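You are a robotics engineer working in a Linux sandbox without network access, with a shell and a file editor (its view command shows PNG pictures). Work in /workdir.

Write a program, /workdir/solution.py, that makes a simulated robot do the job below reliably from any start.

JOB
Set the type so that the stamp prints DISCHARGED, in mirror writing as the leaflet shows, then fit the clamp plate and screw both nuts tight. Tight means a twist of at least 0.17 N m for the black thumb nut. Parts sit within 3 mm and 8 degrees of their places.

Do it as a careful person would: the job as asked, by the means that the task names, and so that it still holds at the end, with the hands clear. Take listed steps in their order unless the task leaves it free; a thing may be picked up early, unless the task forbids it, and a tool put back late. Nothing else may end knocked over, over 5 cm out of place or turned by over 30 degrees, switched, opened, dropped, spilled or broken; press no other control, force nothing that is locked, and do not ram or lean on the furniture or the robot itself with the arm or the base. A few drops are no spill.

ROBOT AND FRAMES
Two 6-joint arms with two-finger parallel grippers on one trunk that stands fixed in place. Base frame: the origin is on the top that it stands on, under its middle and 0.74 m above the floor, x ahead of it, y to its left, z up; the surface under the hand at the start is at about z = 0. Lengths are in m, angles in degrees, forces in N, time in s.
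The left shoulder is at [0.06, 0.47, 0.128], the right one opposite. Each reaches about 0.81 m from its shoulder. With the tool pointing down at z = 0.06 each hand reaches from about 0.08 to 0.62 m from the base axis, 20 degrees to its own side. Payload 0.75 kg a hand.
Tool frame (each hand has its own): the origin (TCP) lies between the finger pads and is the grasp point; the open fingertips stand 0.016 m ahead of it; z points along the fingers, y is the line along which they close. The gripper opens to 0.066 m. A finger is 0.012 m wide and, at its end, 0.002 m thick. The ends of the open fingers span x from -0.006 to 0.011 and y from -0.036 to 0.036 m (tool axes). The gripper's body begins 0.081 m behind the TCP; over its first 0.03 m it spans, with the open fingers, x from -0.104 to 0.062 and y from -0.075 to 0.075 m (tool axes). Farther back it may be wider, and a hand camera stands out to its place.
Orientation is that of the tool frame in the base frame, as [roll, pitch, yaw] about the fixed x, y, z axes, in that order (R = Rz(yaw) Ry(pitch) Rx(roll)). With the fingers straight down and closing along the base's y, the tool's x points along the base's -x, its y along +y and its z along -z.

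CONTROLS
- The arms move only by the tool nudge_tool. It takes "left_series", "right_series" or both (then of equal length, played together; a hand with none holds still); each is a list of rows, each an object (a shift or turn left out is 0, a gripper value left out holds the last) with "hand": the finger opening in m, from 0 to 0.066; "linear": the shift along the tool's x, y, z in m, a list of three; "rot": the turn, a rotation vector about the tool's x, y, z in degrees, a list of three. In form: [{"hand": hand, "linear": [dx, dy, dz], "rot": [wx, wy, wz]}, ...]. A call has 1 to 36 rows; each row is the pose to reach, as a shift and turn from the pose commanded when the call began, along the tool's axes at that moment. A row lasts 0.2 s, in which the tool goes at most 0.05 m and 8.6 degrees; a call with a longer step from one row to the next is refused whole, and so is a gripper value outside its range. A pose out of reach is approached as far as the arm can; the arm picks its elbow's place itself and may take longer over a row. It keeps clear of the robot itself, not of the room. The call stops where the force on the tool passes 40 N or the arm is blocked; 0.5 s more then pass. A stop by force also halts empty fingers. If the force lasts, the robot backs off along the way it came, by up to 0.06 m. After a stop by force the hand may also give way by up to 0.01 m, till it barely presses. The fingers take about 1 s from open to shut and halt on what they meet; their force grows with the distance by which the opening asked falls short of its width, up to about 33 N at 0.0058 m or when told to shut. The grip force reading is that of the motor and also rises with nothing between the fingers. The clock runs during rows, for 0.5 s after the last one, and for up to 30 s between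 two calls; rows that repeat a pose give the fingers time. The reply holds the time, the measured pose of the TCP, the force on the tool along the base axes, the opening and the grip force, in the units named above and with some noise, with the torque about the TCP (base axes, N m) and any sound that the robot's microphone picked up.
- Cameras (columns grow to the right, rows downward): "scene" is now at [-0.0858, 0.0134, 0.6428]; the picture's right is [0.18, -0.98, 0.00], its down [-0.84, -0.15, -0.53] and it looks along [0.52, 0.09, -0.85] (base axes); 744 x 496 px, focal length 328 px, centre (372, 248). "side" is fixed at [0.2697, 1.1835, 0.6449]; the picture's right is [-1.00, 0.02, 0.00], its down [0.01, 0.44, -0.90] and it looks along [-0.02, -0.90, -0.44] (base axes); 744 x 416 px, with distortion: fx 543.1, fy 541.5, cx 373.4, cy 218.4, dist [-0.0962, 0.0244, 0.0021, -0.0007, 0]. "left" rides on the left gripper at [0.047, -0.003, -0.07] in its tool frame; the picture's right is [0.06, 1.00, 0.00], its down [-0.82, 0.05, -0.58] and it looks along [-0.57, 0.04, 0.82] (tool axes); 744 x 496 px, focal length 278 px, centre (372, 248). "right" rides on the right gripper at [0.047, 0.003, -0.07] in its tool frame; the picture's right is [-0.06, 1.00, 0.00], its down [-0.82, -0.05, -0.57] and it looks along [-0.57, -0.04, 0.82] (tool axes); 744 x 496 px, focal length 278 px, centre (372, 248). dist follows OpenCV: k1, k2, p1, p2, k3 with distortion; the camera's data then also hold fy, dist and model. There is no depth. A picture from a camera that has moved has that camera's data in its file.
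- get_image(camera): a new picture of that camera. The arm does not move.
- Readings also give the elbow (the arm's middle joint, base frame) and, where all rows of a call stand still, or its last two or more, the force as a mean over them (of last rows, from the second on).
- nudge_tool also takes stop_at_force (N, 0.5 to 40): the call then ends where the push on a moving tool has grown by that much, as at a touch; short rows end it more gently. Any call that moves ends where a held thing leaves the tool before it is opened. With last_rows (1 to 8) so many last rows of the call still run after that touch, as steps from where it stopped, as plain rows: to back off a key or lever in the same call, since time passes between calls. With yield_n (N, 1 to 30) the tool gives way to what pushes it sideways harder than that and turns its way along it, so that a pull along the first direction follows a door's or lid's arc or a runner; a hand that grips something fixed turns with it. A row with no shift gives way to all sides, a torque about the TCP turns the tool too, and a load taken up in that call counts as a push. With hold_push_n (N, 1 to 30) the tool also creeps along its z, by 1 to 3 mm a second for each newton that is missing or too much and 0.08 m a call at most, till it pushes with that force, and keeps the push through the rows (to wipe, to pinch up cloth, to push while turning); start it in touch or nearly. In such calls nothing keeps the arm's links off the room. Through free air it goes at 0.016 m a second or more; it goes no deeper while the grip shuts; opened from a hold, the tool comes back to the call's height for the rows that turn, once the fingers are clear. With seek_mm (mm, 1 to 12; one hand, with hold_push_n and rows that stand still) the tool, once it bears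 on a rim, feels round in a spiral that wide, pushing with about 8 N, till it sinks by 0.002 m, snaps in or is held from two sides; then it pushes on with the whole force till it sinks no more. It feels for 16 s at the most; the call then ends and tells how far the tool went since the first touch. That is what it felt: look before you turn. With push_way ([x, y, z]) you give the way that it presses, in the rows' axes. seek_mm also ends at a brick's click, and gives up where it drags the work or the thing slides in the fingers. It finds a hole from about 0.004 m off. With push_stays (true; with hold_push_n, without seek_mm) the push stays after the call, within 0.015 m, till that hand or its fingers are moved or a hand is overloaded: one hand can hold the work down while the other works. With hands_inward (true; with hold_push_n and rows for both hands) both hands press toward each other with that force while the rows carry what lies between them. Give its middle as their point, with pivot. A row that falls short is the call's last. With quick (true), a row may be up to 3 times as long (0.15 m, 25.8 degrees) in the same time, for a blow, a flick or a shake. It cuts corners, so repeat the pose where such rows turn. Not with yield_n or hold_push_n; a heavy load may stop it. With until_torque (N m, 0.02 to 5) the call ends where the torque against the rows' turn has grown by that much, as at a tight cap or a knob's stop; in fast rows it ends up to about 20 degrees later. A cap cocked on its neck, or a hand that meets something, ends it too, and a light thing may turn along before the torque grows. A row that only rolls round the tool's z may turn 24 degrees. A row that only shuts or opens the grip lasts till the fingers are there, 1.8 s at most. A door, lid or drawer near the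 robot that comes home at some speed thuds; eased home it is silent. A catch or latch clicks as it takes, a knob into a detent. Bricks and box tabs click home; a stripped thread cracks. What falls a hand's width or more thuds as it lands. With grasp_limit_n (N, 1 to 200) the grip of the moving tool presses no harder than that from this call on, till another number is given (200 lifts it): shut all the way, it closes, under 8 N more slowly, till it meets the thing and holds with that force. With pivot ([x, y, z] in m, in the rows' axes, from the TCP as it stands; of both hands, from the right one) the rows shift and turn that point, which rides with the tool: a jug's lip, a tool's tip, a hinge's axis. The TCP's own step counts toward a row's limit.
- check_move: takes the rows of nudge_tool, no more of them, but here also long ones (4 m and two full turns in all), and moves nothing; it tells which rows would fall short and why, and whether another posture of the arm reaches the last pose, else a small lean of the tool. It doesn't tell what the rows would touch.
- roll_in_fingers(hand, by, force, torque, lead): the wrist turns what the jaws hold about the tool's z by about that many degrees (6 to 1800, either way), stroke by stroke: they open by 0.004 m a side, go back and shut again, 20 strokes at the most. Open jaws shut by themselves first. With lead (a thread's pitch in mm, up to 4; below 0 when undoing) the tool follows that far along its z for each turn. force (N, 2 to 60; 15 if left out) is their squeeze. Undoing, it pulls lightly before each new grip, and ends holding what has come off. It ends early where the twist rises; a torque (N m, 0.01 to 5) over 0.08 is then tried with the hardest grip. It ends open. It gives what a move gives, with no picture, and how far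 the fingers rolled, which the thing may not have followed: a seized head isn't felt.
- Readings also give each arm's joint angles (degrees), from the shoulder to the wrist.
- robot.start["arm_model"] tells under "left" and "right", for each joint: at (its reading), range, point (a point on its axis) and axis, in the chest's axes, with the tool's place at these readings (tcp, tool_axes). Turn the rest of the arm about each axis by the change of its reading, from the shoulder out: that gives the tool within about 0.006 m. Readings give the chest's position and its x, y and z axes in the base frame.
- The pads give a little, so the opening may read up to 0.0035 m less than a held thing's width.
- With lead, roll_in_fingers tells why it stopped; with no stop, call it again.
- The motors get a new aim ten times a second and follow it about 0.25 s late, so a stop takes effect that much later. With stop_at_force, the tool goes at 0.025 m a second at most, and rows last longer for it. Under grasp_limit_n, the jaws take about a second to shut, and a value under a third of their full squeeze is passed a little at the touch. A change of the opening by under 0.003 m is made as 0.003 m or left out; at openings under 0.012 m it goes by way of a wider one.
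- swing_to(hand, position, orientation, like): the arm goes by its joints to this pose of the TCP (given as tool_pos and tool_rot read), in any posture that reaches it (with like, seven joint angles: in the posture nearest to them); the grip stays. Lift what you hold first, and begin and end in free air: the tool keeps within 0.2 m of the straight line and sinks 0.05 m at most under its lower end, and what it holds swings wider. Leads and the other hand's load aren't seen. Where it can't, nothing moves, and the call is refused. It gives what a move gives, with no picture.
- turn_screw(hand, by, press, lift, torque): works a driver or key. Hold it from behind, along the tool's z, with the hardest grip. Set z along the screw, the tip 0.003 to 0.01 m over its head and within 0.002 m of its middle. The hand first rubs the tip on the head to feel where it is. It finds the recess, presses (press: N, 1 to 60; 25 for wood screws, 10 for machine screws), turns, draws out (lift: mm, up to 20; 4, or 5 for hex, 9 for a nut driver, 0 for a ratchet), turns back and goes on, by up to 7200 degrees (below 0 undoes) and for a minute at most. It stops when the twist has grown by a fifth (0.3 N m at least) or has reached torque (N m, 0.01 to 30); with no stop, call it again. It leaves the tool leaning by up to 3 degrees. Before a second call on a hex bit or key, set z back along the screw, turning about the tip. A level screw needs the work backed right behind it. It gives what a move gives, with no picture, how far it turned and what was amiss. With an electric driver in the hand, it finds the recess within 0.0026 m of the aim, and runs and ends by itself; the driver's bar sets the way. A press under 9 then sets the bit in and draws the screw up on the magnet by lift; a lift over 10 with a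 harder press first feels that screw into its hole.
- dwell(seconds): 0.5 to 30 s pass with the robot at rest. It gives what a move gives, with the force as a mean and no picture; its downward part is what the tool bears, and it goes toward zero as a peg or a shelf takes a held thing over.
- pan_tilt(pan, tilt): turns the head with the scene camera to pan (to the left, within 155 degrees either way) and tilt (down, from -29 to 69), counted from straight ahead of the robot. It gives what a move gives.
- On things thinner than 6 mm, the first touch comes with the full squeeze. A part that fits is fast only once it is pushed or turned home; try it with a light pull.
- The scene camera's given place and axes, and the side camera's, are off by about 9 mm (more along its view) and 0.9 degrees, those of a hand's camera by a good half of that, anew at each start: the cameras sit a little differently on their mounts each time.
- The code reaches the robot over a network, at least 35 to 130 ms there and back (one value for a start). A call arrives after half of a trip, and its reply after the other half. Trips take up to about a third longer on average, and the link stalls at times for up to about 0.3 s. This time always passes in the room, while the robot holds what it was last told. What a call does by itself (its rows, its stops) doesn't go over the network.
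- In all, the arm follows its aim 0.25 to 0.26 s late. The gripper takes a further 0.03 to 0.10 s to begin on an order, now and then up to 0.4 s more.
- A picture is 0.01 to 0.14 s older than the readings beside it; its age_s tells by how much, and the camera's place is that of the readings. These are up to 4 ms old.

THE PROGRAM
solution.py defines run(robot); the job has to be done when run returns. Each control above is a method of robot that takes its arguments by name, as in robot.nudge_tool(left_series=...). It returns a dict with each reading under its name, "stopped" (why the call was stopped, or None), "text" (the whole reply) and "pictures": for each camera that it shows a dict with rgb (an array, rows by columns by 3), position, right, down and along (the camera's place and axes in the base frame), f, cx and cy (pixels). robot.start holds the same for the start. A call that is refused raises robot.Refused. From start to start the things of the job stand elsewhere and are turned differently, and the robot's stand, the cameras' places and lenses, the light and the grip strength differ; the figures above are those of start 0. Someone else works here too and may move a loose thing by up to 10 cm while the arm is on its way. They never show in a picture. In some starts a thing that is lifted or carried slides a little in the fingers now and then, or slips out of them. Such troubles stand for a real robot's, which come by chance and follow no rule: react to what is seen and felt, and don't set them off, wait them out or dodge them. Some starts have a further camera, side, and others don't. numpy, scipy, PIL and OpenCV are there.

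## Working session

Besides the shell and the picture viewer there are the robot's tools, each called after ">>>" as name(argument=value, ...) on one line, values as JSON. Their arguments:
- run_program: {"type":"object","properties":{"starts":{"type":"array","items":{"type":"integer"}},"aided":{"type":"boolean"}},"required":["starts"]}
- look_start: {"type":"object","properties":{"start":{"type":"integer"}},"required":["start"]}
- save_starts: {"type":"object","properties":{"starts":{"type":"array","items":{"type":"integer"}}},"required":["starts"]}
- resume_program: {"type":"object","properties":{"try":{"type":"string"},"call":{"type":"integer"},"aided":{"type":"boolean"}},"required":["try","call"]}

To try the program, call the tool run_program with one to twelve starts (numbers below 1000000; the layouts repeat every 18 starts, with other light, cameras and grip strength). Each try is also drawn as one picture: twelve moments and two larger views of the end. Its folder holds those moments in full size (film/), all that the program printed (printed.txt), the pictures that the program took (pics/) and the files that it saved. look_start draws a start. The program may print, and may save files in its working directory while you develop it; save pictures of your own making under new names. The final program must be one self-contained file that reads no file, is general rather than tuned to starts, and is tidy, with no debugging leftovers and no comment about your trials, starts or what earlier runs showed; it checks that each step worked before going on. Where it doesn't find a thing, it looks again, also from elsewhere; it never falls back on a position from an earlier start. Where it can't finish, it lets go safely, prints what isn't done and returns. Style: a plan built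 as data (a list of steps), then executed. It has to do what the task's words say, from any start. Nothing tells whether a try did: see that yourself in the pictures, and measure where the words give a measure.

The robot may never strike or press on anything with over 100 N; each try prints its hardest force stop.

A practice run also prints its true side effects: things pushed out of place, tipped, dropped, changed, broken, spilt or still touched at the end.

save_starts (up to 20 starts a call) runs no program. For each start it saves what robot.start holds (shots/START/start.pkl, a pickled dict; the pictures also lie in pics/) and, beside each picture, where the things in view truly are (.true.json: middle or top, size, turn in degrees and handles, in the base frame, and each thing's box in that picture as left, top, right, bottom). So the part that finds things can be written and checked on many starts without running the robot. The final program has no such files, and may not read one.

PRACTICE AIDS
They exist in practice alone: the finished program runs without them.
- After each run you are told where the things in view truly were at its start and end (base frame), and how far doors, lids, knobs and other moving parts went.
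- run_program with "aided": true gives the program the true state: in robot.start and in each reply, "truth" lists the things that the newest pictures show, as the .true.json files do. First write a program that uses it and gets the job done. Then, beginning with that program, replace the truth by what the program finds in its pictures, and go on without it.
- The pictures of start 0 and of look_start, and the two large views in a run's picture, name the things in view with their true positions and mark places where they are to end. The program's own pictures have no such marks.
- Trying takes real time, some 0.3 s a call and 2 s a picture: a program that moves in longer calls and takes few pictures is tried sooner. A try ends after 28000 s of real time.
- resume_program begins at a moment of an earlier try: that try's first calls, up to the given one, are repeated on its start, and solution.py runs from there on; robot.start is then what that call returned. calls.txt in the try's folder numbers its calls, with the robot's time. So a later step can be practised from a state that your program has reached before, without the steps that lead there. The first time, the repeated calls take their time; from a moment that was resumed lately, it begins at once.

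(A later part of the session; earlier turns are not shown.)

```bash
cd /workdir && cat parts/d_find.py parts/e_grips.py
```

```text
# ---------------------------------------------------------------- finding the loose parts

def arc(u, v, wide, high, start, end):
    angles = np.radians(np.linspace(start, end, 18))
    return list(zip(u + wide * np.cos(angles), v + high * np.sin(angles)))


# The strokes of the raised letters as (y, x) in a slug's frame: its origin under the foot, x to the letter's top.
STROKES = {
    "A": [[(-3.6, -5.6), (0, 5.6), (3.6, -5.6)], [(-2.3, -2.2), (2.3, -2.2)]],
    "C": [arc(0, 0, 3.6, 5.6, 42, 318)],
    "D": [[(-3.6, -5.6), (-3.6, 5.6), *arc(-0.5, 0, 4.1, 5.6, 90, -90), (-3.6, -5.6)]],
    "E": [[(3.6, 5.6), (-3.6, 5.6), (-3.6, -5.6), (3.6, -5.6)], [(-3.6, 0), (2.2, 0)]],
    "G": [[*arc(0, 0, 3.6, 5.6, 42, 352), (0.5, -0.8)]],
    "H": [[(-3.6, -5.6), (-3.6, 5.6)], [(3.6, -5.6), (3.6, 5.6)], [(-3.6, 0), (3.6, 0)]],
    "I": [[(0, -5.6), (0, 5.6)], [(-2.2, 5.6), (2.2, 5.6)], [(-2.2, -5.6), (2.2, -5.6)]],
    "N": [[(-3.6, -5.6), (-3.6, 5.6), (3.6, -5.6), (3.6, 5.6)]],
    "R": [[(-3.6, -5.6), (-3.6, 5.6), *arc(0.4, 2.6, 3.2, 3, 90, -90), (-3.6, -0.4)], [(0, -0.4), (3.6, -5.6)]],
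    "S": [[*arc(0, 2.8, 3.6, 2.8, 20, 270), *arc(0, -2.8, 3.6, 2.8, 90, -160)]],
    "T": [[(-3.6, 5.6), (3.6, 5.6)], [(0, 5.6), (0, -5.6)]],
}
SYMMETRIC = "HINS"
LETTER_Z = 29.0

SLUG = Solid([box((-11, 11), (-5.5, 5.5), (0, 8)), box((-8, 8), (-5.5, 5.5), (8, 27.5))], step=1.5)
NUT_WIDTH, NUT_HEIGHT, NUT_BOSS = 24.0, 12.5, 3.5
NUT = Solid([box((-x, x), (-y, y), (NUT_BOSS, NUT_HEIGHT), 0) for x, y, *_ in ring(0, 0, 0, 12.1, 24)[1:6]]
            + [box((-x, x), (-y, y), (0, NUT_BOSS), 0) for x, y, *_ in ring(0, 0, 0, 7.9)[1:3]],
            [ring(0, 0, NUT_HEIGHT, 12.2, 40), ring(0, 0, NUT_BOSS, 12.2, 40), ring(0, 0, 0, 8, 28),
             ring(0, 0, NUT_HEIGHT, 3.6)])
PLATE = Solid([box((s * 9, s * 19), (-68.5, 68.5), (0, 5)) for s in (1, -1)]
              + [box((-19, 19), (s * 68.5, s * 110), (0, 5)) for s in (1, -1)],
              [ring(0, s * STUD_Y, 5, 3.3) for s in (1, -1)])
SOLIDS = {"slug": SLUG, "nut": NUT, "plate": PLATE}
HOLDER_HULL = np.array(list(itertools.product((-19, 19), (-112, 112), (60, 80))))

# The poses in which a part that is not upright rests on level ground.
ON_SIDE, ON_EDGE = shift(z=5.5) @ turn(x=90) @ shift(z=-14), shift(z=10) @ turn(y=98.7) @ shift(z=-14)
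ON_RIM, UPSIDE_DOWN = shift(z=12.2) @ turn(x=90) @ shift(z=-8), shift(z=NUT_HEIGHT) @ turn(x=180)
RESTS = {"slug": [rest @ turn(z=spin) for rest in (ON_SIDE, ON_EDGE) for spin in (0, 180)],
         "nut": [ON_RIM @ turn(z=spin) for spin in range(0, 360, 45)]}
PLATE_HOME = shift(110, 0, 18)
# The levels on which parts are looked for, each with its ranges in x and y.
GROUNDS = [(BOARD_TOP, (-145, 185), (-360, 360)), (0, (-240, 290), (-520, 520)), (23, (70, 150), (-130, 130)),
           (SLOT_FLOOR, (-40, 40), (-130, 130)), (SLOT_RIM, (-40, 40), (-100, 100))]


def lettered_slug(letter):
    """A slug's solid with the edges of its raised letter."""
    middle = np.vstack([line((a[1], a[0], 0), (b[1], b[0], 0), int(4 * norm(np.subtract(a, b))) + 1)
                        for stroke in STROKES[letter] for a, b in zip(stroke, stroke[1:])
                        if norm(np.subtract(a, b)) > 0.01])
    aside = np.c_[np.cross(middle[::5, 3:], (0, 0, 1)), 0 * middle[::5, 3:]]
    outline = np.vstack([middle[::5] + aside, middle[::5] - aside])
    outline = outline[norm(outline[:, None, :3] - middle[:, :3], axis=2).min(1) > 0.9]
    core = [box((x - 0.65, x + 0.65), (y - 0.65, y + 0.65), (27.5, 30), 0) for x, y in middle[::4, :2]]
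    return Solid([*SLUG.boxes, *core], [outline + (0, 0, z, 0, 0, 0) for z in (27.6, 30)], step=1.5)


class Part:
    """A loose part where it was last seen."""

    def __init__(self, kind, pose, letter=None):
        self.kind, self.pose, self.letter, self.solid = kind, pose, letter, SOLIDS[kind]
        self.score, self.fitted = 0.0, False

    def at(self, pose):
        return Part(self.kind, pose, self.letter)

    @property
    def corners(self):
        return apply(self.pose, [c for b in self.solid.boxes for c in itertools.product(b[0:6:3], b[1:6:3], b[2:6:3])])

    @property
    def middle(self):
        return apply(self.pose, (0, 0, self.solid.boxes[:, 5].max() / 2))

    @property
    def upright(self):
        return lean(self.pose) < 20


def on_board(x, y, margin=0.0):
    return BOARD_X[0] + margin < x < BOARD_X[1] - margin and abs(y) < BOARD_Y - margin


def can_rest(x, y, ground):
    """Whether a part's middle can be at this place with a ground of this height under it."""
    if ground > 60:
        return abs(x) < 18 and (abs(y) < 78 if ground > SLOT_FLOOR else abs(y) < 112)
    if ground:
        return on_board(x, y, -4)
    return not on_board(x, y, -2) and not (x > 175 and abs(y) < 190)


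def redness(view):
    red, green, blue = np.moveaxis(cv2.GaussianBlur(view.rgb.astype(np.float32), (0, 0), 0.5), 2, 0)
    return np.maximum((red - green - 1.5 * abs(green - blue)) / (red + 25), 0)


def top_view(views, x, y, z, scale):
    """The level z within the ranges x and y as seen from straight above, pieced together from the nearest views."""
    size = np.round(scale * np.r_[np.ptp(x), np.ptp(y)]).astype(int)
    xs, ys = ((np.arange(n) - (n - 1) / 2) / scale for n in size)
    xs, ys = np.float32(np.mean(x) + xs), np.float32(np.mean(y) - ys)
    to_board = np.array([[1 / scale, 0, xs[0]], [0, -1 / scale, ys[0]], [0, 0, z], [0, 0, 1]])
    total, weights = np.zeros((size[1], size[0], 4), np.float32), np.zeros(size[::-1], np.float32)
    for view in views:
        if view.layers is None:
            view.layers = np.dstack([view.rgb.astype(np.float32), redness(view)])
        usable = np.pad(view.free[1:-1, 1:-1], 1)
        if z < 60:
            cv2.fillConvexPoly(usable, cv2.convexHull(view.project(HOLDER_HULL).astype(np.int32)), 0)
        lens = np.c_[view.focal * np.eye(3, 2), np.r_[(view.size - 1) / 2, 1]]
        warp = lens @ inv(view.pose)[:3] @ to_board
        layers, weight = (cv2.warpPerspective(a, warp, size, flags=cv2.INTER_LINEAR | cv2.WARP_INVERSE_MAP)
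                          for a in (view.layers, np.minimum(cv2.distanceTransform(usable, cv2.DIST_L2, 3), 12)))
        eye = np.float32(view.pose[:3, 3])
        nearness = 4e4 / ((xs - eye[0]) ** 2 + (ys[:, None] - eye[1]) ** 2 + (eye[2] - np.float32(z)) ** 2)
        ahead = warp[2, 0] * np.arange(size[0]) + warp[2, 1] * np.arange(size[1])[:, None] + warp[2, 2] > 0
        weight *= weight * nearness ** 4 * ahead
        total += layers * weight[..., None]
        weights += weight
    total /= weights[..., None] + 1e-9
    top = View(total[..., :3], 1e4 * scale, shift(np.mean(x), np.mean(y), z + 1e4) @ turn(x=180))
    top.free = cv2.erode(np.uint8(weights > 0.01), np.ones((5, 5)))
    top.layers = total
    return top


def summits(values, radius, least, count):
    """The pixels of the highest local maxima."""
    rows, columns = np.nonzero((values >= cv2.dilate(values, np.ones((2 * radius + 1,) * 2))) & (values > least))
    return np.c_[columns, rows][np.argsort(-values[rows, columns])[:count]]


def letter_template(letter, yaw):
    """A letter from above on 40 x 40 pixels of half a millimetre, with zero mean and unit norm."""
    canvas = np.zeros((160, 160), np.float32)
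    for stroke in STROKES[letter]:
        points = np.array(stroke)[:, ::-1] @ turn(z=yaw)[:2, :2].T * (8, -8) + 79.5
        cv2.polylines(canvas, [np.round(points * 16).astype(np.int32)], False, 1, 17, shift=4)
    canvas = cv2.GaussianBlur(canvas, (0, 0), 4).reshape(40, 4, 40, 4).mean((1, 3)).ravel()
    return (canvas - canvas.mean()) / norm(canvas - canvas.mean())


READINGS = [(letter, yaw) for letter in STROKES for yaw in range(0, 180 if letter in SYMMETRIC else 360, 6)]
TEMPLATES = np.array([letter_template(*reading) for reading in READINGS])


def read_letter(views, x, y, z, reach=4):
    """The letter near this point: the slug's pose, the letter, how well it fits and its lead over other readings."""
    span = np.array([-10 - reach, 10 + reach])
    red = top_view(views, x + span, y + span, z, 2).layers[..., 3]
    windows = np.lib.stride_tricks.sliding_window_view(red, (40, 40))
    windows = windows.reshape(-1, 1600) - windows.mean((2, 3)).reshape(-1, 1)
    matches = windows @ TEMPLATES.T / np.sqrt((windows ** 2).sum(1, keepdims=True) + 0.1)
    window, best = np.unravel_index(matches.argmax(), matches.shape)
    letter, yaw = READINGS[best]
    rivals = [k for k, (other, turned) in enumerate(READINGS)
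              if other != letter or abs(wrap(turned - yaw, 180 if letter in SYMMETRIC else 360)) > 40]
    row, column = divmod(window, 4 * reach + 1)
    pose = shift(x + column / 2 - reach, y - row / 2 + reach, z - LETTER_Z) @ turn(z=yaw)
    return pose, letter, matches.max(), matches.max() - matches[:, rivals].max()


def best_views(views, point, count):
    """The nearest views that show the surroundings of a point."""
    if len(views) == 1:
        return views
    around = point + np.array([(0, 0, 0), (10, 0, 0), (-10, 0, 0), (0, 10, 0), (0, -10, 0)])
    showing = [view for view in views if view.shows(view.project(around)).sum() >= 4
               and not hidden(BOARD.boxes, view.pose[:3, 3], around[:1])[0]]
    return sorted(showing, key=lambda view: norm(view.pose[:3, 3] - point))[:count]


def fit_resting(part, views, mm=2.0, degrees=6.0, stages=((5, 2), (3, 1), (3, 0.6)), count=3):
    """Refines the pose of a part that rests on something level."""
    carry = adjoint(inv(part.pose) @ shift(*part.middle))
    covariance = carry @ spread((mm, mm, 0.5), (0.7, 0.7, degrees)) @ carry.T
    sightings = [(part.solid, view) for view in best_views(views, part.middle, count)]
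    part.pose, part.score, _ = fit(sightings, part.pose, covariance, stages)
    return part


def upright_slug(views, x, y, ground, reach=4):
    pose, letter, match, lead = read_letter(views, x, y, ground + LETTER_Z, reach)
    if match < 0.78:
        return None
    slug = fit_resting(Part("slug", pose, letter if lead > 0.035 else None), views, 0.7, 3, ((3, 1), (3, 0.6)))
    slug.score += match - 0.6
    return slug if slug.score > 0.55 else None


def outline_matches(top, solid, rest, yaws):
    """For each pixel of a top view: how well a solid's outline fits there at best, and at which yaw."""
    maps = np.pad(top.edge_map(1.3), ((0, 0), (25, 25), (25, 25)))
    (width, height), middle = top.size, top.pose[:2, 3]
    best, turned = np.full((height, width), -1, np.float32), np.zeros((height, width), np.float32)
    blank = View(np.zeros((51, 51, 3)), top.focal, top.pose)
    for yaw in yaws:
        _, pixels, normals = blank.edges(solid, shift(*middle) @ turn(z=yaw) @ rest)
        directions = np.round(np.arctan2(normals[:, 1], normals[:, 0]) / np.pi * 8).astype(int) % 8
        total = np.zeros_like(best)
        for direction, (u, v) in zip(directions, np.round(pixels).astype(int)):
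            total += maps[direction, v:v + height, u:u + width]
        total /= len(pixels)
        turned[total > best] = yaw
        best = np.maximum(best, total)
    return best, turned


def red_tip(slug, views):
    """How much redder a lying slug is at its letter's end than at its foot."""
    ends = [apply(slug.pose, list(itertools.product(range(-6, 7), (-4, -2, 0, 2, 4), (z, z + 1)))) for z in (28.5, -2)]
    differences = [0.0]
    for view in best_views(views, slug.middle, 6):
        pixels = [np.clip(view.project(end) + 0.5, 0, view.size - 1).astype(int) for end in ends]
        letter, foot = (np.percentile(view.layers[p[:, 1], p[:, 0], 3], 85) for p in pixels)
        differences.append(letter - foot)
    return max(differences) + min(differences)


def resting_parts(views, ground, kind, rest, height):
    """The parts that rest on one ground in one way, found by their outline at this height."""
    level, x, y = ground
    top = top_view(views, x, y, level + height, 1)
    flips = (0, 180) if kind == "slug" else (0,)
    matches, turned = outline_matches(top, SOLIDS[kind], rest, range(0, 360, 10) if kind == "slug" else [0])
    places = [(top.on_level(p, level + height)[:2], turned[p[1], p[0]]) for p in summits(matches, 6, 0.1, 400)]
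    for (place, yaw), flip in itertools.product([p for p in places if can_rest(*p[0], level)][:25], flips):
        part = fit_resting(Part(kind, shift(*place, level) @ turn(z=yaw + flip) @ rest), views)
        if kind == "slug" and part.score > 0.3:
            red = red_tip(part, views)
            like_fixture = level > 20 or min(norm(place - pocket) for pocket in POCKETS) < 14
            part.score += np.clip(red, -0.15, 0.1) - like_fixture * (0.25 if red < 0.12 else 0.12)
        if kind == "slug" and part.score > 0.5:
            yield part
        if kind == "nut" and part.score > 0.45:
            flipped = fit_resting(part.at(part.pose @ UPSIDE_DOWN), views)
            part.pose = flipped.pose if flipped.score > part.score - 0.08 else part.pose
            yield part


def find_parts(views, known=()):
    """All slugs and nuts that the views show, other than the known ones."""
    found = []
    for ground in GROUNDS:
        level, x, y = ground
        top = top_view(views, x, y, level + LETTER_Z, 1)
        strokes = cv2.morphologyEx(top.layers[..., 3], cv2.MORPH_TOPHAT, np.ones((6, 6)))
        places = [top.on_level(pixel, level + LETTER_Z)[:2]
                  for pixel in summits(cv2.GaussianBlur(strokes, (0, 0), 4.5), 7, 0.012, 60)]
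        found += [upright_slug(views, *place, level) for place in places if can_rest(*place, level)]
        for rest in (("slug", ON_SIDE, 11), ("slug", ON_EDGE, 18), ("nut", np.eye(4), NUT_HEIGHT)):
            found += resting_parts(views, ground, *rest)
    parts = list(known)
    for part in sorted(filter(None, found), key=lambda part: -part.score):
        gaps = [(part.middle - other.middle) * (1, 1, 0.3) for other in parts if other.kind != "plate"]
        if all(norm(gap) > (11 if part.letter and abs(gap[2]) < 1 else 16) for gap in gaps):
            parts.append(part)
    return parts[len(known):]


def nut_seat(sign):
    return shift(0, sign * STUD_Y, PLATE_TOP)


def nuts_on_studs(views):
    """The nuts that are on a stud, however far down."""
    for sign in (1, -1):
        nuts = [fit_resting(Part("nut", shift(z=z) @ nut_seat(sign)), views, 0.7) for z in (0, 2, 4, 6, 8)]
        nut = max(nuts, key=lambda nut: nut.score)
        if nut.score > 0.35:
            nut.fitted = True
            yield nut


def brass(rgb):
    """How surely each pixel is brass, from 0 to 1. Glare counts neither way."""
    red, green, blue = np.moveaxis(rgb, 2, 0)
    return np.clip(((green - blue) / (red + 12) - 0.33) / 0.12, ColourSearch.EVEN * (green > 245), 1)


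def black(rgb):
    """How surely each pixel belongs to something small and black, from 0 to 1."""
    around = cv2.morphologyEx(rgb.max(2), cv2.MORPH_CLOSE, np.ones((41, 41)))
    return np.clip((0.55 - rgb.max(2) / (around + 10)) / 0.15, 0, 1)


class ColourSearch:
    """Finds a part however it lies: points on it have its colour in all views, points round it have not."""
    EVEN = 0.23

    def __init__(self, kind, views, colour, inside, outside):
        self.kind, self.views, self.chance = kind, views, np.random.default_rng(0)
        self.probes = np.float32(inside + outside)
        self.weights = np.r_[np.ones(len(inside)), np.full(len(outside), -0.6)] / len(inside) / max(len(views), 1)
        self.maps = [(colour(cv2.GaussianBlur(np.float32(view.rgb), (0, 0), 0.7)) - self.EVEN)
                     * np.pad(view.free[1:-1, 1:-1], 1) for view in views]

    def merits(self, poses):
        total = np.zeros(len(poses))
        for view, colour in zip(self.views, self.maps):
            to_camera = np.float32(inv(view.pose) @ poses)
            local = self.probes @ to_camera[:, :3, :3].transpose(0, 2, 1) + to_camera[:, None, :3, 3]
            pixels = np.clip(view.pixels(local) + 0.5, 0, view.size - 1).astype(int)
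            total += colour[pixels[..., 1], pixels[..., 0]] @ self.weights
        return total

    def best(self, poses):
        return poses[np.argsort(-self.merits(poses))[:15]]

    def climb(self, poses, mm, degrees):
        """The best pose near these, by ever smaller jolts."""
        for scale in np.geomspace(1, 0.1, 12):
            twists = self.chance.normal(0, scale, (60, 6)) * np.sqrt(np.diag(spread(mm, degrees)))
            jolts = [np.eye(4), *map(exp6, twists * (self.chance.random((60, 6)) < 0.6))]
            poses = self.best((poses[:, None] @ jolts).reshape(-1, 4, 4))
        return poses[0]

    def choose(self, guesses, degrees):
        """The part at the guess that its edges bear out best, or None."""
        parts = [Part(self.kind, guess) for guess in guesses]
        for part in parts:
            sightings = [(part.solid, view) for view in best_views(self.views, part.middle, 6)]
            part.pose, part.score, _ = fit(sightings, part.pose, spread(3, degrees))
        scores = np.array([part.score for part in parts])
        totals = (scores + self.merits(np.array([part.pose for part in parts]))) * (scores > 0.38)
        return parts[totals.argmax()] if totals.max() > 0.7 else None


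def levelled(part, views, within):
    """The part fitted as resting upright, if it leans by less than this."""
    if part is None or lean(part.pose) > within:
        return part
    pose = turn(z=heading(part.pose))
    return fit_resting(part.at(shift(*part.middle - part.at(pose).middle) @ pose), views, degrees=2, count=5)


def find_plate(views):
    """The clamp plate, or None."""
    def points(xs, ys):
        return list(itertools.product(xs, ys, (2.5,)))

    search = ColourSearch("plate", views, brass,
                          points((-15, 15), range(-105, 106, 21)) + points((0,), (-107, -86, -74, 74, 86, 107)),
                          points((-24, 24), range(-100, 101, 25)) + points((-12, 0, 12), (-115, 115))
                          + points((0,), range(-60, 61, 24)))
    moves = shifts(np.arange(-200, 241, 10), np.arange(-400, 401, 20), (12, 35, 60, 80, 100))
    rough = search.best(np.vstack([search.best(moves @ turn(z=yaw)) for yaw in range(0, 180, 10)]))
    poses = [search.climb(rough @ turn(y=roll), 8, (3, 12, 3)) for roll in (0, -35, 35, -70, 70)]
    poses = [pose if pose[2, 2] > 0 else pose @ shift(z=5) @ turn(y=180) for pose in poses]
    return levelled(search.choose([*poses, PLATE_HOME], (1.5, 8, 1.5)), views, 7)


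def find_stray_nut(views, known):
    """A further nut that stands on its rim, leans or lies beside a stud, or None."""
    def points(radius, heights):
        return [(x, y, z) for z in heights for x, y, *_ in ring(0, 0, 0, radius, 8)]

    views = [view.without(part for part in known if part.kind == "nut") for view in views]
    search = ColourSearch("nut", views, black, points(10.5, (5, 11)), points(16, (8,)) + points(11.5, (-1, 16)))
    ground = shifts(np.arange(-200, 241, 5), np.arange(-450, 451, 5), 12)
    zones = [ground[(abs(ground[:, :2, 3]) > (30, 120)).any(1)],
             *(shifts(np.arange(-15, 16, 5), s * np.arange(80, 116, 5), PLATE_TOP) for s in (1, -1))]
    tilts = [shift(z=8) @ turn(x, y) @ shift(z=-8) for x, y in ((0, 0), (180, 0), (90, 0), (-90, 0), (0, 90), (0, -90))]
    poses = [search.climb(rough @ tilt, 4, 20) for rough in map(search.best, zones) for tilt in tilts]
    return levelled(search.choose(poses, (8, 8, 0.1)), views, 20)


# ---------------------------------------------------------------- room for the gripper, and ways to hold a part

def grid(x, y, z, step):
    return list(itertools.product(*(np.linspace(*r, int(np.ptp(r) / step) + 2 - (r[0] == r[1])) for r in (x, y, z))))


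FINGER_POINTS = np.array([p for d in (0, 4, 8, 13, 19, 26, 34, 42) for p in
                          grid((-1.2 - 0.364 * d, 8.6 + 0.2 * d), (0, 1.7 + 0.444 * d), (FINGER_TIP - d,) * 2, 7)]
                         + grid((-22, 18), (10, 42), (-60, -30), 14))
BODY_POINTS = np.array(grid((-35, 35), (-75, 75), (-90, -62), 16) + grid((-104, -50), (-25, 25), (-130, -86), 20)
                       + grid((40, 55), (-11, 11), (-90, -74), 20) + grid((-35, 35), (-35, 35), (-235, -115), 36))
FIXTURES = np.array([box(BOARD_X, (-BOARD_Y, BOARD_Y), (-20, BOARD_TOP)), box((-999, 999), (-999, 999), (-50, 0)),
                     box((-21, 21), (-112, 112), (0, SLOT_FLOOR)), box((-16, 16), (-70, 70), (0, SLOT_RIM))]
                    + [box((x - 14.6, x + 14.6), (y - 9.1, y + 9.1), (0, 13)) for x, y in POCKETS]
                    + [b for s in (1, -1) for b in (box((-30, 30), (s * 73, s * 117), (0, 64)),
                                                    box((-5, 5), (s * 93, s * 103), (0, STUD_TOP)),
                                                    box((83, 137), (s * 54, s * 66), (0, 18)),
                                                    box((106, 114), (s * 186, s * 194), (0, 18)))]
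                    + [box((163 + 0.68 * z, 370), (-213, 213), (0, z + 13)) for z in range(0, 270, 13)])
FINGER_ENDS = [(-1.2, 0, FINGER_TIP), (8.6, 0, FINGER_TIP)]
PINCH = shift(z=9)
# Grips on the plate: how far from its middle, and the tool's pitch.
PLATE_GRIPS = [(0, 0), (0, -15), (0, 15), (19, 0), (-19, 0), (0, -28), (0, 28), (19, -28), (-19, 28)]


def distances(points, boxes):
    """Each point's signed distance from the nearest box."""
    outside = np.maximum(boxes[:, :3] - points[:, None], points[:, None] - boxes[:, 3:6])
    return (norm(np.maximum(outside, 0), axis=2) + np.minimum(outside.max(2), 0)).min(1)


def clearance(tool, opening, parts):
    """The room that is left round the gripper beyond a margin that grows with the distance from its tips."""
    fingers = FINGER_POINTS + (0, opening / 2, 0)
    local = np.vstack([fingers, fingers * (1, -1, 1), BODY_POINTS])
    points = apply(tool, local)
    near = (FIXTURES[:, :3] < points.max(0) + 15).all(1) & (FIXTURES[:, 3:6] > points.min(0) - 15).all(1)
    near[1] = True
    room = distances(points, FIXTURES[near])
    for part in parts:
        if part.kind == "plate" or norm(part.middle - tool[:3, 3]) < 220:
            boxes = part.solid.boxes + (0, 0, 0, 0, 0, 2.5 * (part.kind == "slug"), 0)
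            room = np.minimum(room, distances(apply(inv(part.pose), points), boxes))
    return (room - 1 - 0.04 * (FINGER_TIP - local[:, 2])).min()


class Grip:
    """An arm's hold on a part: the part's pose in the tool frame, and the part's axis along which the jaws close."""

    def __init__(self, arm, part, tool, axis, width, play):
        self.arm, self.part, self.axis, self.width, self.opening = arm, part, axis, width, width + play
        self.held = inv(tool) @ part.pose

    def tool_for(self, pose):
        return pose @ inv(self.held)

    def close_on(self, pose):
        """Takes a part's pose in the tool frame and squares and centres it as the closing jaws do."""
        axis = pose[:3, self.axis] * np.sign(pose[1, self.axis])
        middle = self.part.at(pose).middle
        square = exp6(np.r_[0, 0, 0, np.cross(axis, (0, 1, 0)) * (self.part.kind != "nut")])
        self.held = shift(*middle * (1, 0, 1)) @ square @ shift(*-middle) @ pose

    def measure(self, solid, views, guess, along, down, tip):
        """The held pose near a guess, by views in the tool frame, and its score. The jaws leave three ways free."""
        carry = adjoint(inv(guess) @ PINCH)
        covariance = carry @ spread((along, 0.15, down), (0.4, tip, 0.3)) @ carry.T
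        return fit([(solid, view) for view in views], guess, covariance, FINE)[:2]


def holds(part, pitches):
    """Tool poses on a part, the plainest first, each with the closing axis, the width and the play of the jaws."""
    def down_to(tool, z):
        return shift(z=z - apply(tool, FINGER_ENDS)[:, 2].min()) @ tool

    ground = part.corners[:, 2].min()
    if part.kind == "plate":
        for height, (aside, pitch), flip in itertools.product((-3, 0.8), PLATE_GRIPS, (0, 180)):
            tool = turn(z=flip) @ hanging(0, aside, 2.5, -90, pitch) @ shift(-3.5, 0, -9)
            yield part.pose @ down_to(tool, height), 0, 38, 10
    elif part.kind == "nut":
        flat = abs(part.pose[2, 2]) > 0.94
        yaws = range(0, 360, 20) if flat else heading(part.pose, 2) + np.array([0, 180])
        for pitch, play, yaw in itertools.product(pitches, (10, 6), yaws):
            tool = hanging(*apply(part.pose, (0, 0, 8)), yaw, pitch) @ shift(-3 * bool(pitch), 0, -12)
            yield down_to(tool, ground + (3.5 if part.upright else 2)) if flat else tool, 0, NUT_WIDTH, play
    else:
        for pitch, play, (axis, width), flip in itertools.product(pitches, (10, 6), enumerate((16, 11, 30)), (0, 180)):
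            if abs(part.pose[2, axis]) > 0.4:
                continue
            for height in (24.25,) if part.upright else ((19, 23, 15), (19, 23, 15, 10), (15,))[axis]:
                tool = hanging(*apply(part.pose, (0, 0, height)), heading(part.pose, axis) - 90 + flip, pitch)
                tool = tool @ shift(-0.3 if part.upright and abs(pitch) < 25 else -3, 0, -9)
                tool = max(tool, down_to(tool, ground + 2), key=lambda pose: pose[2, 3])
                _, across, along = apply(inv(part.pose) @ tool, FINGER_POINTS).T
                if axis or along[abs(across) < 6.5].min(initial=99) > 9.8:
                    yield tool, axis, width, play


def free_spots(parts, near, giver, takers):
    """Places on the board and the table with room to put a part, which one arm reaches and one of some others."""
    places = itertools.product(range(-175, 240, 15), range(-405, 406, 15))
    spots = np.array([(x, y, BOARD_TOP * on_board(x, y) + 0.5) for x, y in places
                      if on_board(x, y, 20) or not on_board(x, y, -40)])
    room = np.minimum(distances(spots, FIXTURES[2:4]) - 25, distances(spots, FIXTURES[4:]))
    for part in parts:
        room = np.minimum(room, distances(apply(inv(part.pose), spots), part.solid.boxes) - 14)
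    ranges = [norm((spots - arm.shoulder)[:, :2], axis=1) for arm in (giver, *takers)]
    stretch = np.maximum(ranges[0], np.min(ranges[1:], 0))
    from_post = norm(apply(inv(giver.base), spots)[:, :2], axis=1)
    costs = (0.5 * norm((spots - near)[:, :2], axis=1) - 6 * np.minimum(room, 35) + 120 * (spots[:, 2] < 5)
             + 2 * np.maximum(stretch - 480, 0))
    usable = (room > 19) & (stretch < 590) & (np.min(ranges, 0) > 230) & (from_post > 120)
    return [spots[k] - (0, 0, 0.5) for k in np.argsort(costs) if usable[k]]
```

```bash
cd /workdir && sed -n 1,290p parts/f_job.py
```

```text
# ---------------------------------------------------------------- the job

PLAIN_PITCHES = (0, -10, 10, -20, 20, -30, 30)
SETTING_PITCHES = (0, -10, 10, -20, 15)
RAISING_PITCHES = (33, -52, -46, 38, -56, 28)
SECOND_TRIES = ((0, 0), (0, 0), (0, 0.7), (0, -0.7), (0, 0), (0.8, 0), (-0.8, 0))
NUT_OPENING = NUT_WIDTH + 10
# Strokes on a nut: squeeze in N, degrees in all and in a row, and the torque in N m that ends them.
RUNNING, TIGHTENING, PROVING = (12, 300, 8.4, 0.06), (200, 36, 2, 0.3), (200, 18, 1, 0.2)


def slot_pose(index):
    return shift(0, (index - 4.5) * SLOT_PITCH, SLOT_FLOOR)


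def round_nut(sign):
    """The tool pose in which the fingers take the nut on a stud, however far down it is."""
    return hanging(0, sign * STUD_Y, PLATE_TOP + 3.8 + FINGER_TIP)


def same_letter(pose, letter):
    """The slug poses that print the same as this one."""
    return [pose, pose @ turn(z=180)] if letter in SYMMETRIC else [pose]


class Job:
    def __init__(self, robot):
        self.robot = robot
        self.arms = {side: Arm(robot, side) for side in SIDES}
        self.parking, self.away = {}, None
        self.parts, self.grip, self.missed_grips = [], None, []
        self.surveys, self.type_read = 0, False

    # getting to know the arms and the table

    def clear_view(self):
        """Parks both arms beside the board and finds it with the scene camera."""
        for side, sign in zip(SIDES, (1, -1)):
            arm = self.arms[side]
            arm.synchronise()
            arm.move(arm.base @ hanging(300, 470 * sign, 280), opening=66)
            self.parking[side] = arm.q
        for pan, tilt in ((0, 58), (12, 50), (-12, 64)):
            self.robot.pan_tilt(pan=pan, tilt=tilt)
            board, score = board_in_scene(self.robot.get_image(camera="scene")["pictures"]["scene"])
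            if score > 0.45:
                for arm in self.arms.values():
                    arm.base = arm.base_prior = inv(shift(*board[:2, 3]) @ turn(z=heading(board)))
                return
        raise Failed("the board is not to be seen")

    def calibrate(self, side):
        """Finds the arm's joint offsets and its camera's mount from pictures of the board and the fingers."""
        arm, sign, views = self.use(self.arms[side]), 1 if side == "left" else -1, []
        arm.sightings, arm.finger_sightings = [], []
        for x, y, z, yaw, pitch in ((20, 220, 200, 0, 0), (0, 120, 210, -45, 10), (0, 200, 220, -95, 0),
                                    (-30, 180, 180, 40, -12), (40, 170, 190, -60, -10)):
            poses = [hanging(x, sign * (y + out), z, sign * yaw, pitch) for out in range(0, 200, 25)]
            pose = next((pose for pose in poses if arm.solve(pose) is not None), None)
            if pose is not None:
                arm.travel(pose, opening=66)
                views.append(arm.snap())
        if len(views) < 3 or not arm.see_fingers(views):
            raise Failed(f"the {side} camera does not show its fingers")
        for view in views:
            arm.place(view, lost=True)
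        if len(arm.sightings) < 3:
            raise Failed(f"the {side} camera does not show the board")

    def use(self, arm):
        """Parks the other arm."""
        if self.away not in (None, arm):
            self.park()
        self.away = arm
        return arm

    def park(self):
        if self.away:
            self.away.travel(self.away.tool_at(self.parking[self.away.side]))
        self.away = None

    def look(self, arm):
        if self.grip:
            self.grip.part.pose = arm.tool @ self.grip.held
        return arm.place(arm.snap(), self.parts)

    def look_down(self, x, y, z, yaws):
        """A picture whose clear upper part shows this place, taken by the nearer arm that reaches it."""
        for arm in sorted(self.arms.values(), key=lambda arm: norm(arm.shoulder[:2] - (x, y))):
            for out, yaw, pitch in itertools.product(range(0, 200, 20), yaws, (0, -15)):
                pose = hanging(x + out, y, z, yaw * np.sign(arm.shoulder[1]), pitch)
                if norm((pose[:3, 3] - arm.shoulder)[:2]) < 210:
                    continue
                if arm.solve(pose) is not None and clearance(pose, 66, self.parts) > 5:
                    self.use(arm).travel(pose, opening=66)
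                    return [self.look(arm)]
                if out > 0 and norm((pose[:3, 3] - arm.shoulder)[:2]) > 300:
                    break
        return []

    def survey(self):
        """Looks over the board and the table, from other places each time. Gives whether the board is in its place."""
        x, y, yaw = ((10, 0, -90), (-45, 30, -75), (70, -25, -100))[self.surveys % 3]
        outermost = 455 if self.surveys else 385
        strips = range(-outermost, outermost + 1, 70)[::1 if self.away is self.arms["right"] else -1]
        self.surveys += 1
        self.parts = [part for part in self.parts if part.fitted]
        views = [view for strip in strips for view in self.look_down(x, strip + y, 150, (yaw, yaw + 25))]
        plate_on = any(part.kind == "plate" for part in self.parts)
        if plate_on:
            self.parts = [part for part in self.parts if part.kind != "nut"] + list(nuts_on_studs(views))
        self.parts += find_parts(views, self.parts)
        if not plate_on:
            self.parts += filter(None, [find_plate(views)])
        elif sum(part.kind == "nut" for part in self.parts) < 2:
            self.parts += filter(None, [find_stray_nut(views, self.parts)])
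        return np.median([view.score for view in views]) > 0.55

    # planning

    def others(self, part):
        return [other for other in self.parts if other is not part]

    def grips(self, part, others, pitches, least, suits=lambda grip: True):
        """The grips on a part that an arm reaches and that leave the least room asked for."""
        arms = sorted(self.arms.values(), key=lambda arm: abs(norm((arm.shoulder - part.middle)[:2]) - 300))
        for tool, *jaws in holds(part, pitches):
            if any(apart(tool, missed) < 7 for missed in self.missed_grips):
                continue
            grips = [grip for grip in (Grip(arm, part, tool, *jaws) for arm in arms) if suits(grip)]
            if grips and clearance(tool, grips[0].opening, others) > least:
                yield from (grip for grip in grips if grip.arm.reaches(tool))

    def deliveries(self, part, others, targets, least=0.0):
        """The grips that take the part straight to one of the target poses, each with that pose."""
        def target_for(grip):
            for target in targets:
                tool = grip.tool_for(target)
                if part.kind == "slug" and (grip.axis != 0 or tool[1, 0] < 0.5):
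                    continue
                if grip.arm.reaches(tool) and (part.kind != "nut" or abs(grip.arm.joints_for(tool)[5]) < 0.6):
                    return target
            return None

        if part.upright or part.kind == "plate":
            pitches = SETTING_PITCHES if part.kind == "slug" else (0,)
            for grip in self.grips(part, others, pitches, least, lambda grip: target_for(grip) is not None):
                yield grip, target_for(grip)

    def spot_for(self, grip, rest, useful, takers, patience=150):
        """A pose, resting in this way, in which the grip can leave its part and from which the job goes on."""
        others = self.others(grip.part)
        spots = free_spots(others, grip.part.middle, grip.arm, takers)
        for spot, yaw in itertools.product(spots[:20] + spots[20::1 + len(spots) // patience], range(0, 360, 30)):
            pose = shift(*spot) @ turn(z=yaw) @ rest
            tool = grip.tool_for(pose)
            if (grip.arm.reaches(tool) and clearance(tool, grip.opening, others) > 0.2 and useful(pose)
                    and self.allowed(grip, pose)):
                return pose
        return None

    def detours(self, part, targets, least):
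        """The grips that bring the part nearer to a direct delivery, each with the pose to leave it in."""
        others, takers = self.others(part), self.arms.values()

        def delivers(pose):
            return not targets or next(self.deliveries(part.at(pose), others, targets, 1.0), None) is not None

        def tippings(lying, rest, room):
            def suits(grip):
                return grip.axis < 2 and clearance(grip.tool_for(shift(-500) @ rest), grip.width + 10, []) > 0

            return self.grips(lying, others, RAISING_PITCHES, room, suits)

        if part.upright or part.kind == "plate":
            if targets:
                takers = {grip.arm for grip, _ in self.deliveries(part.at(targets[0]), [], targets, -np.inf)}
            choices = [(self.grips(part, others, PLAIN_PITCHES, least), np.eye(4), delivers)]
        elif lean(part.pose) > 140:
            choices = [(tippings(part, rest, least), rest, lambda pose: True) for rest in RESTS[part.kind]]
        else:
            rest = max(RESTS[part.kind], key=lambda rest: rest[2, :3] @ part.pose[2, :3])
            choices = [(tippings(part, np.eye(4), least), np.eye(4), lambda pose: True),
                       (self.grips(part, others, PLAIN_PITCHES, least), rest,
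                        lambda pose: next(tippings(part.at(pose), np.eye(4), 0.5), None) is not None)]
        for grips, rest, useful in choices:
            for grip in itertools.islice((grip for grip in grips if self.allowed(grip, part.pose)), 6 if takers else 0):
                pose = self.spot_for(grip, rest, useful, takers)
                if pose is not None:
                    yield grip, pose

    def allowed(self, grip, pose):
        """Whether the robot would bring the grip to where it has its part in this pose."""
        tool = grip.tool_for(pose)
        return self.use(grip.arm).allows(shift(z=55) @ tool, tool)

    def fetch(self, part, targets):
        """Gets the part into a grip that can bring it to one of the targets, moving it first if need be."""
        for _ in range(4):
            for least in (0.3, -1.5, -4.0):
                for grip, target in self.deliveries(part, self.others(part), targets, least):
                    if self.allowed(grip, part.pose) and self.allowed(grip, target):
                        self.take(grip)
                        return target
                plan = next(self.detours(part, targets, least), None)
                if plan:
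                    self.take(plan[0])
                    self.put_down(plan[1])
                    break
            else:
                break
            if not targets and part.upright:
                return None
        self.missed_grips = []
        raise Failed(f"there is no way to take a {part.kind}")

    # handling

    def see_resting(self, part, views):
        """Checks that the part is where it was, and measures it again."""
        seen = fit_resting(part.at(part.pose), views, stages=((8, 3), (5, 2), (3, 1), (3, 0.6)))
        if seen.score < 0.28 or norm(seen.middle - part.middle) > 6:
            raise Failed(f"a {part.kind} is not where it was")
        part.pose, part.score = seen.pose, seen.score

    def take(self, grip):
        arm, part, views = self.use(grip.arm), grip.part, []
        up = part.pose[:3, 2] if part.kind == "plate" else np.array([0, 0, 1])
        arm.travel(shift(*55 * up) @ grip.tool_for(part.pose), opening=grip.opening)
        arm.synchronise()
        for height in (55, 22):
            if views:
                arm.move(shift(*height * up) @ grip.tool_for(part.pose))
            views.append(self.look(arm))
            self.see_resting(part, views)
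        place = arm.tool @ inv(views[-1].tool) @ part.pose
        tool = grip.tool_for(place)
        arm.settle(shift(*22 * up) @ tool, mm=(0.8, 1.0, 2.0), degrees=1.5, tries=4)
        self.missed_grips.append(grip.tool_for(part.pose))
        if arm.lower(tool, step=4) > 5:
            raise Failed(f"the fingers do not get down round a {part.kind}")
        if not arm.adrift:
            arm.settle(tool, mm=(1.0, 1.5, 1.3), degrees=2.0, tries=2)
        if not -3.5 < arm.grip(0) - grip.width < 1.5:
            raise Failed(f"the jaws did not close on a {part.kind}")
        self.missed_grips.pop()
        grip.close_on(inv(arm.tool) @ place)
        self.grip = grip
        arm.move(shift(z=35) @ tool, step=8)
        view = arm.between_jaws(self.look_at_held())
        guess = scan(part.solid, view, grip.held, shifts(np.arange(-2.4, 2.5, 0.3), 0, 0), 1.0)[1]
        grip.held, part.score = grip.measure(part.solid, [view], guess, 1.5, 0.5, 1.0)

    def look_at_held(self):
        if abs(self.grip.arm.opening - self.grip.width) > 4:
            raise Failed(f"a {self.grip.part.kind} has slipped out of the fingers")
        return self.look(self.grip.arm)

    def still_held(self, view):
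        """Whether the view shows the part in the fingers about as it was last measured."""
        grip = self.grip
        held, score = grip.measure(grip.part.solid, [grip.arm.between_jaws(view)], grip.held, 0.4, 0.3, 0.6)
        moved = norm(grip.part.at(held).corners - grip.part.at(grip.held).corners, axis=1).max()
        if score < (0.17 if grip.part.kind == "nut" else 0.25) or moved > 1.2:
            return False
        grip.held, grip.part.score = held, score
        return True

    def study_held(self):
        """Measures a part that has slid in the fingers, against plain ground and in changing light."""
        grip, arm, part = self.grip, self.grip.arm, self.grip.part
        sign, views = np.sign(arm.shoulder[1]), []
        for yaw, pitch in ((-90, 0), (-50, 15), (-10, -10)):
            poses = [hanging(0, sign * y, 175, sign * yaw, pitch) for y in range(180, 400, 25)]
            arm.travel(min(poses, key=lambda pose: arm.solve(pose) is None))
            views.append(arm.between_jaws(self.look_at_held()))
        solid = lettered_slug(part.letter) if part.letter else part.solid
        slides = shifts(np.arange(-8, 8.1, 0.5), 0, np.arange(-5, 12.1, 0.5))
        tips = [PINCH @ turn(y=tip) @ inv(PINCH) for tip in ((0,) if part.kind == "nut" else range(-36, 37, 3))]
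        guesses = [(grip.held, 0.03)]
        for view in views:
            scans = [scan(solid, view, tip @ grip.held, slides, 1.0) for tip in tips]
            guesses += [(pose, 0.0) for _, pose in sorted(scans, key=lambda found: -found[0])[:4]]
        fits = [(*grip.measure(solid, views, guess, 1.2, 1.2, 3.0), bonus) for guess, bonus in guesses]
        grip.held, part.score, _ = max(fits, key=lambda found: found[1] + found[2])

    def hover(self, pose, height, doubt=False):
        """Brings the held part this high over a pose. Gives a view from there."""
```

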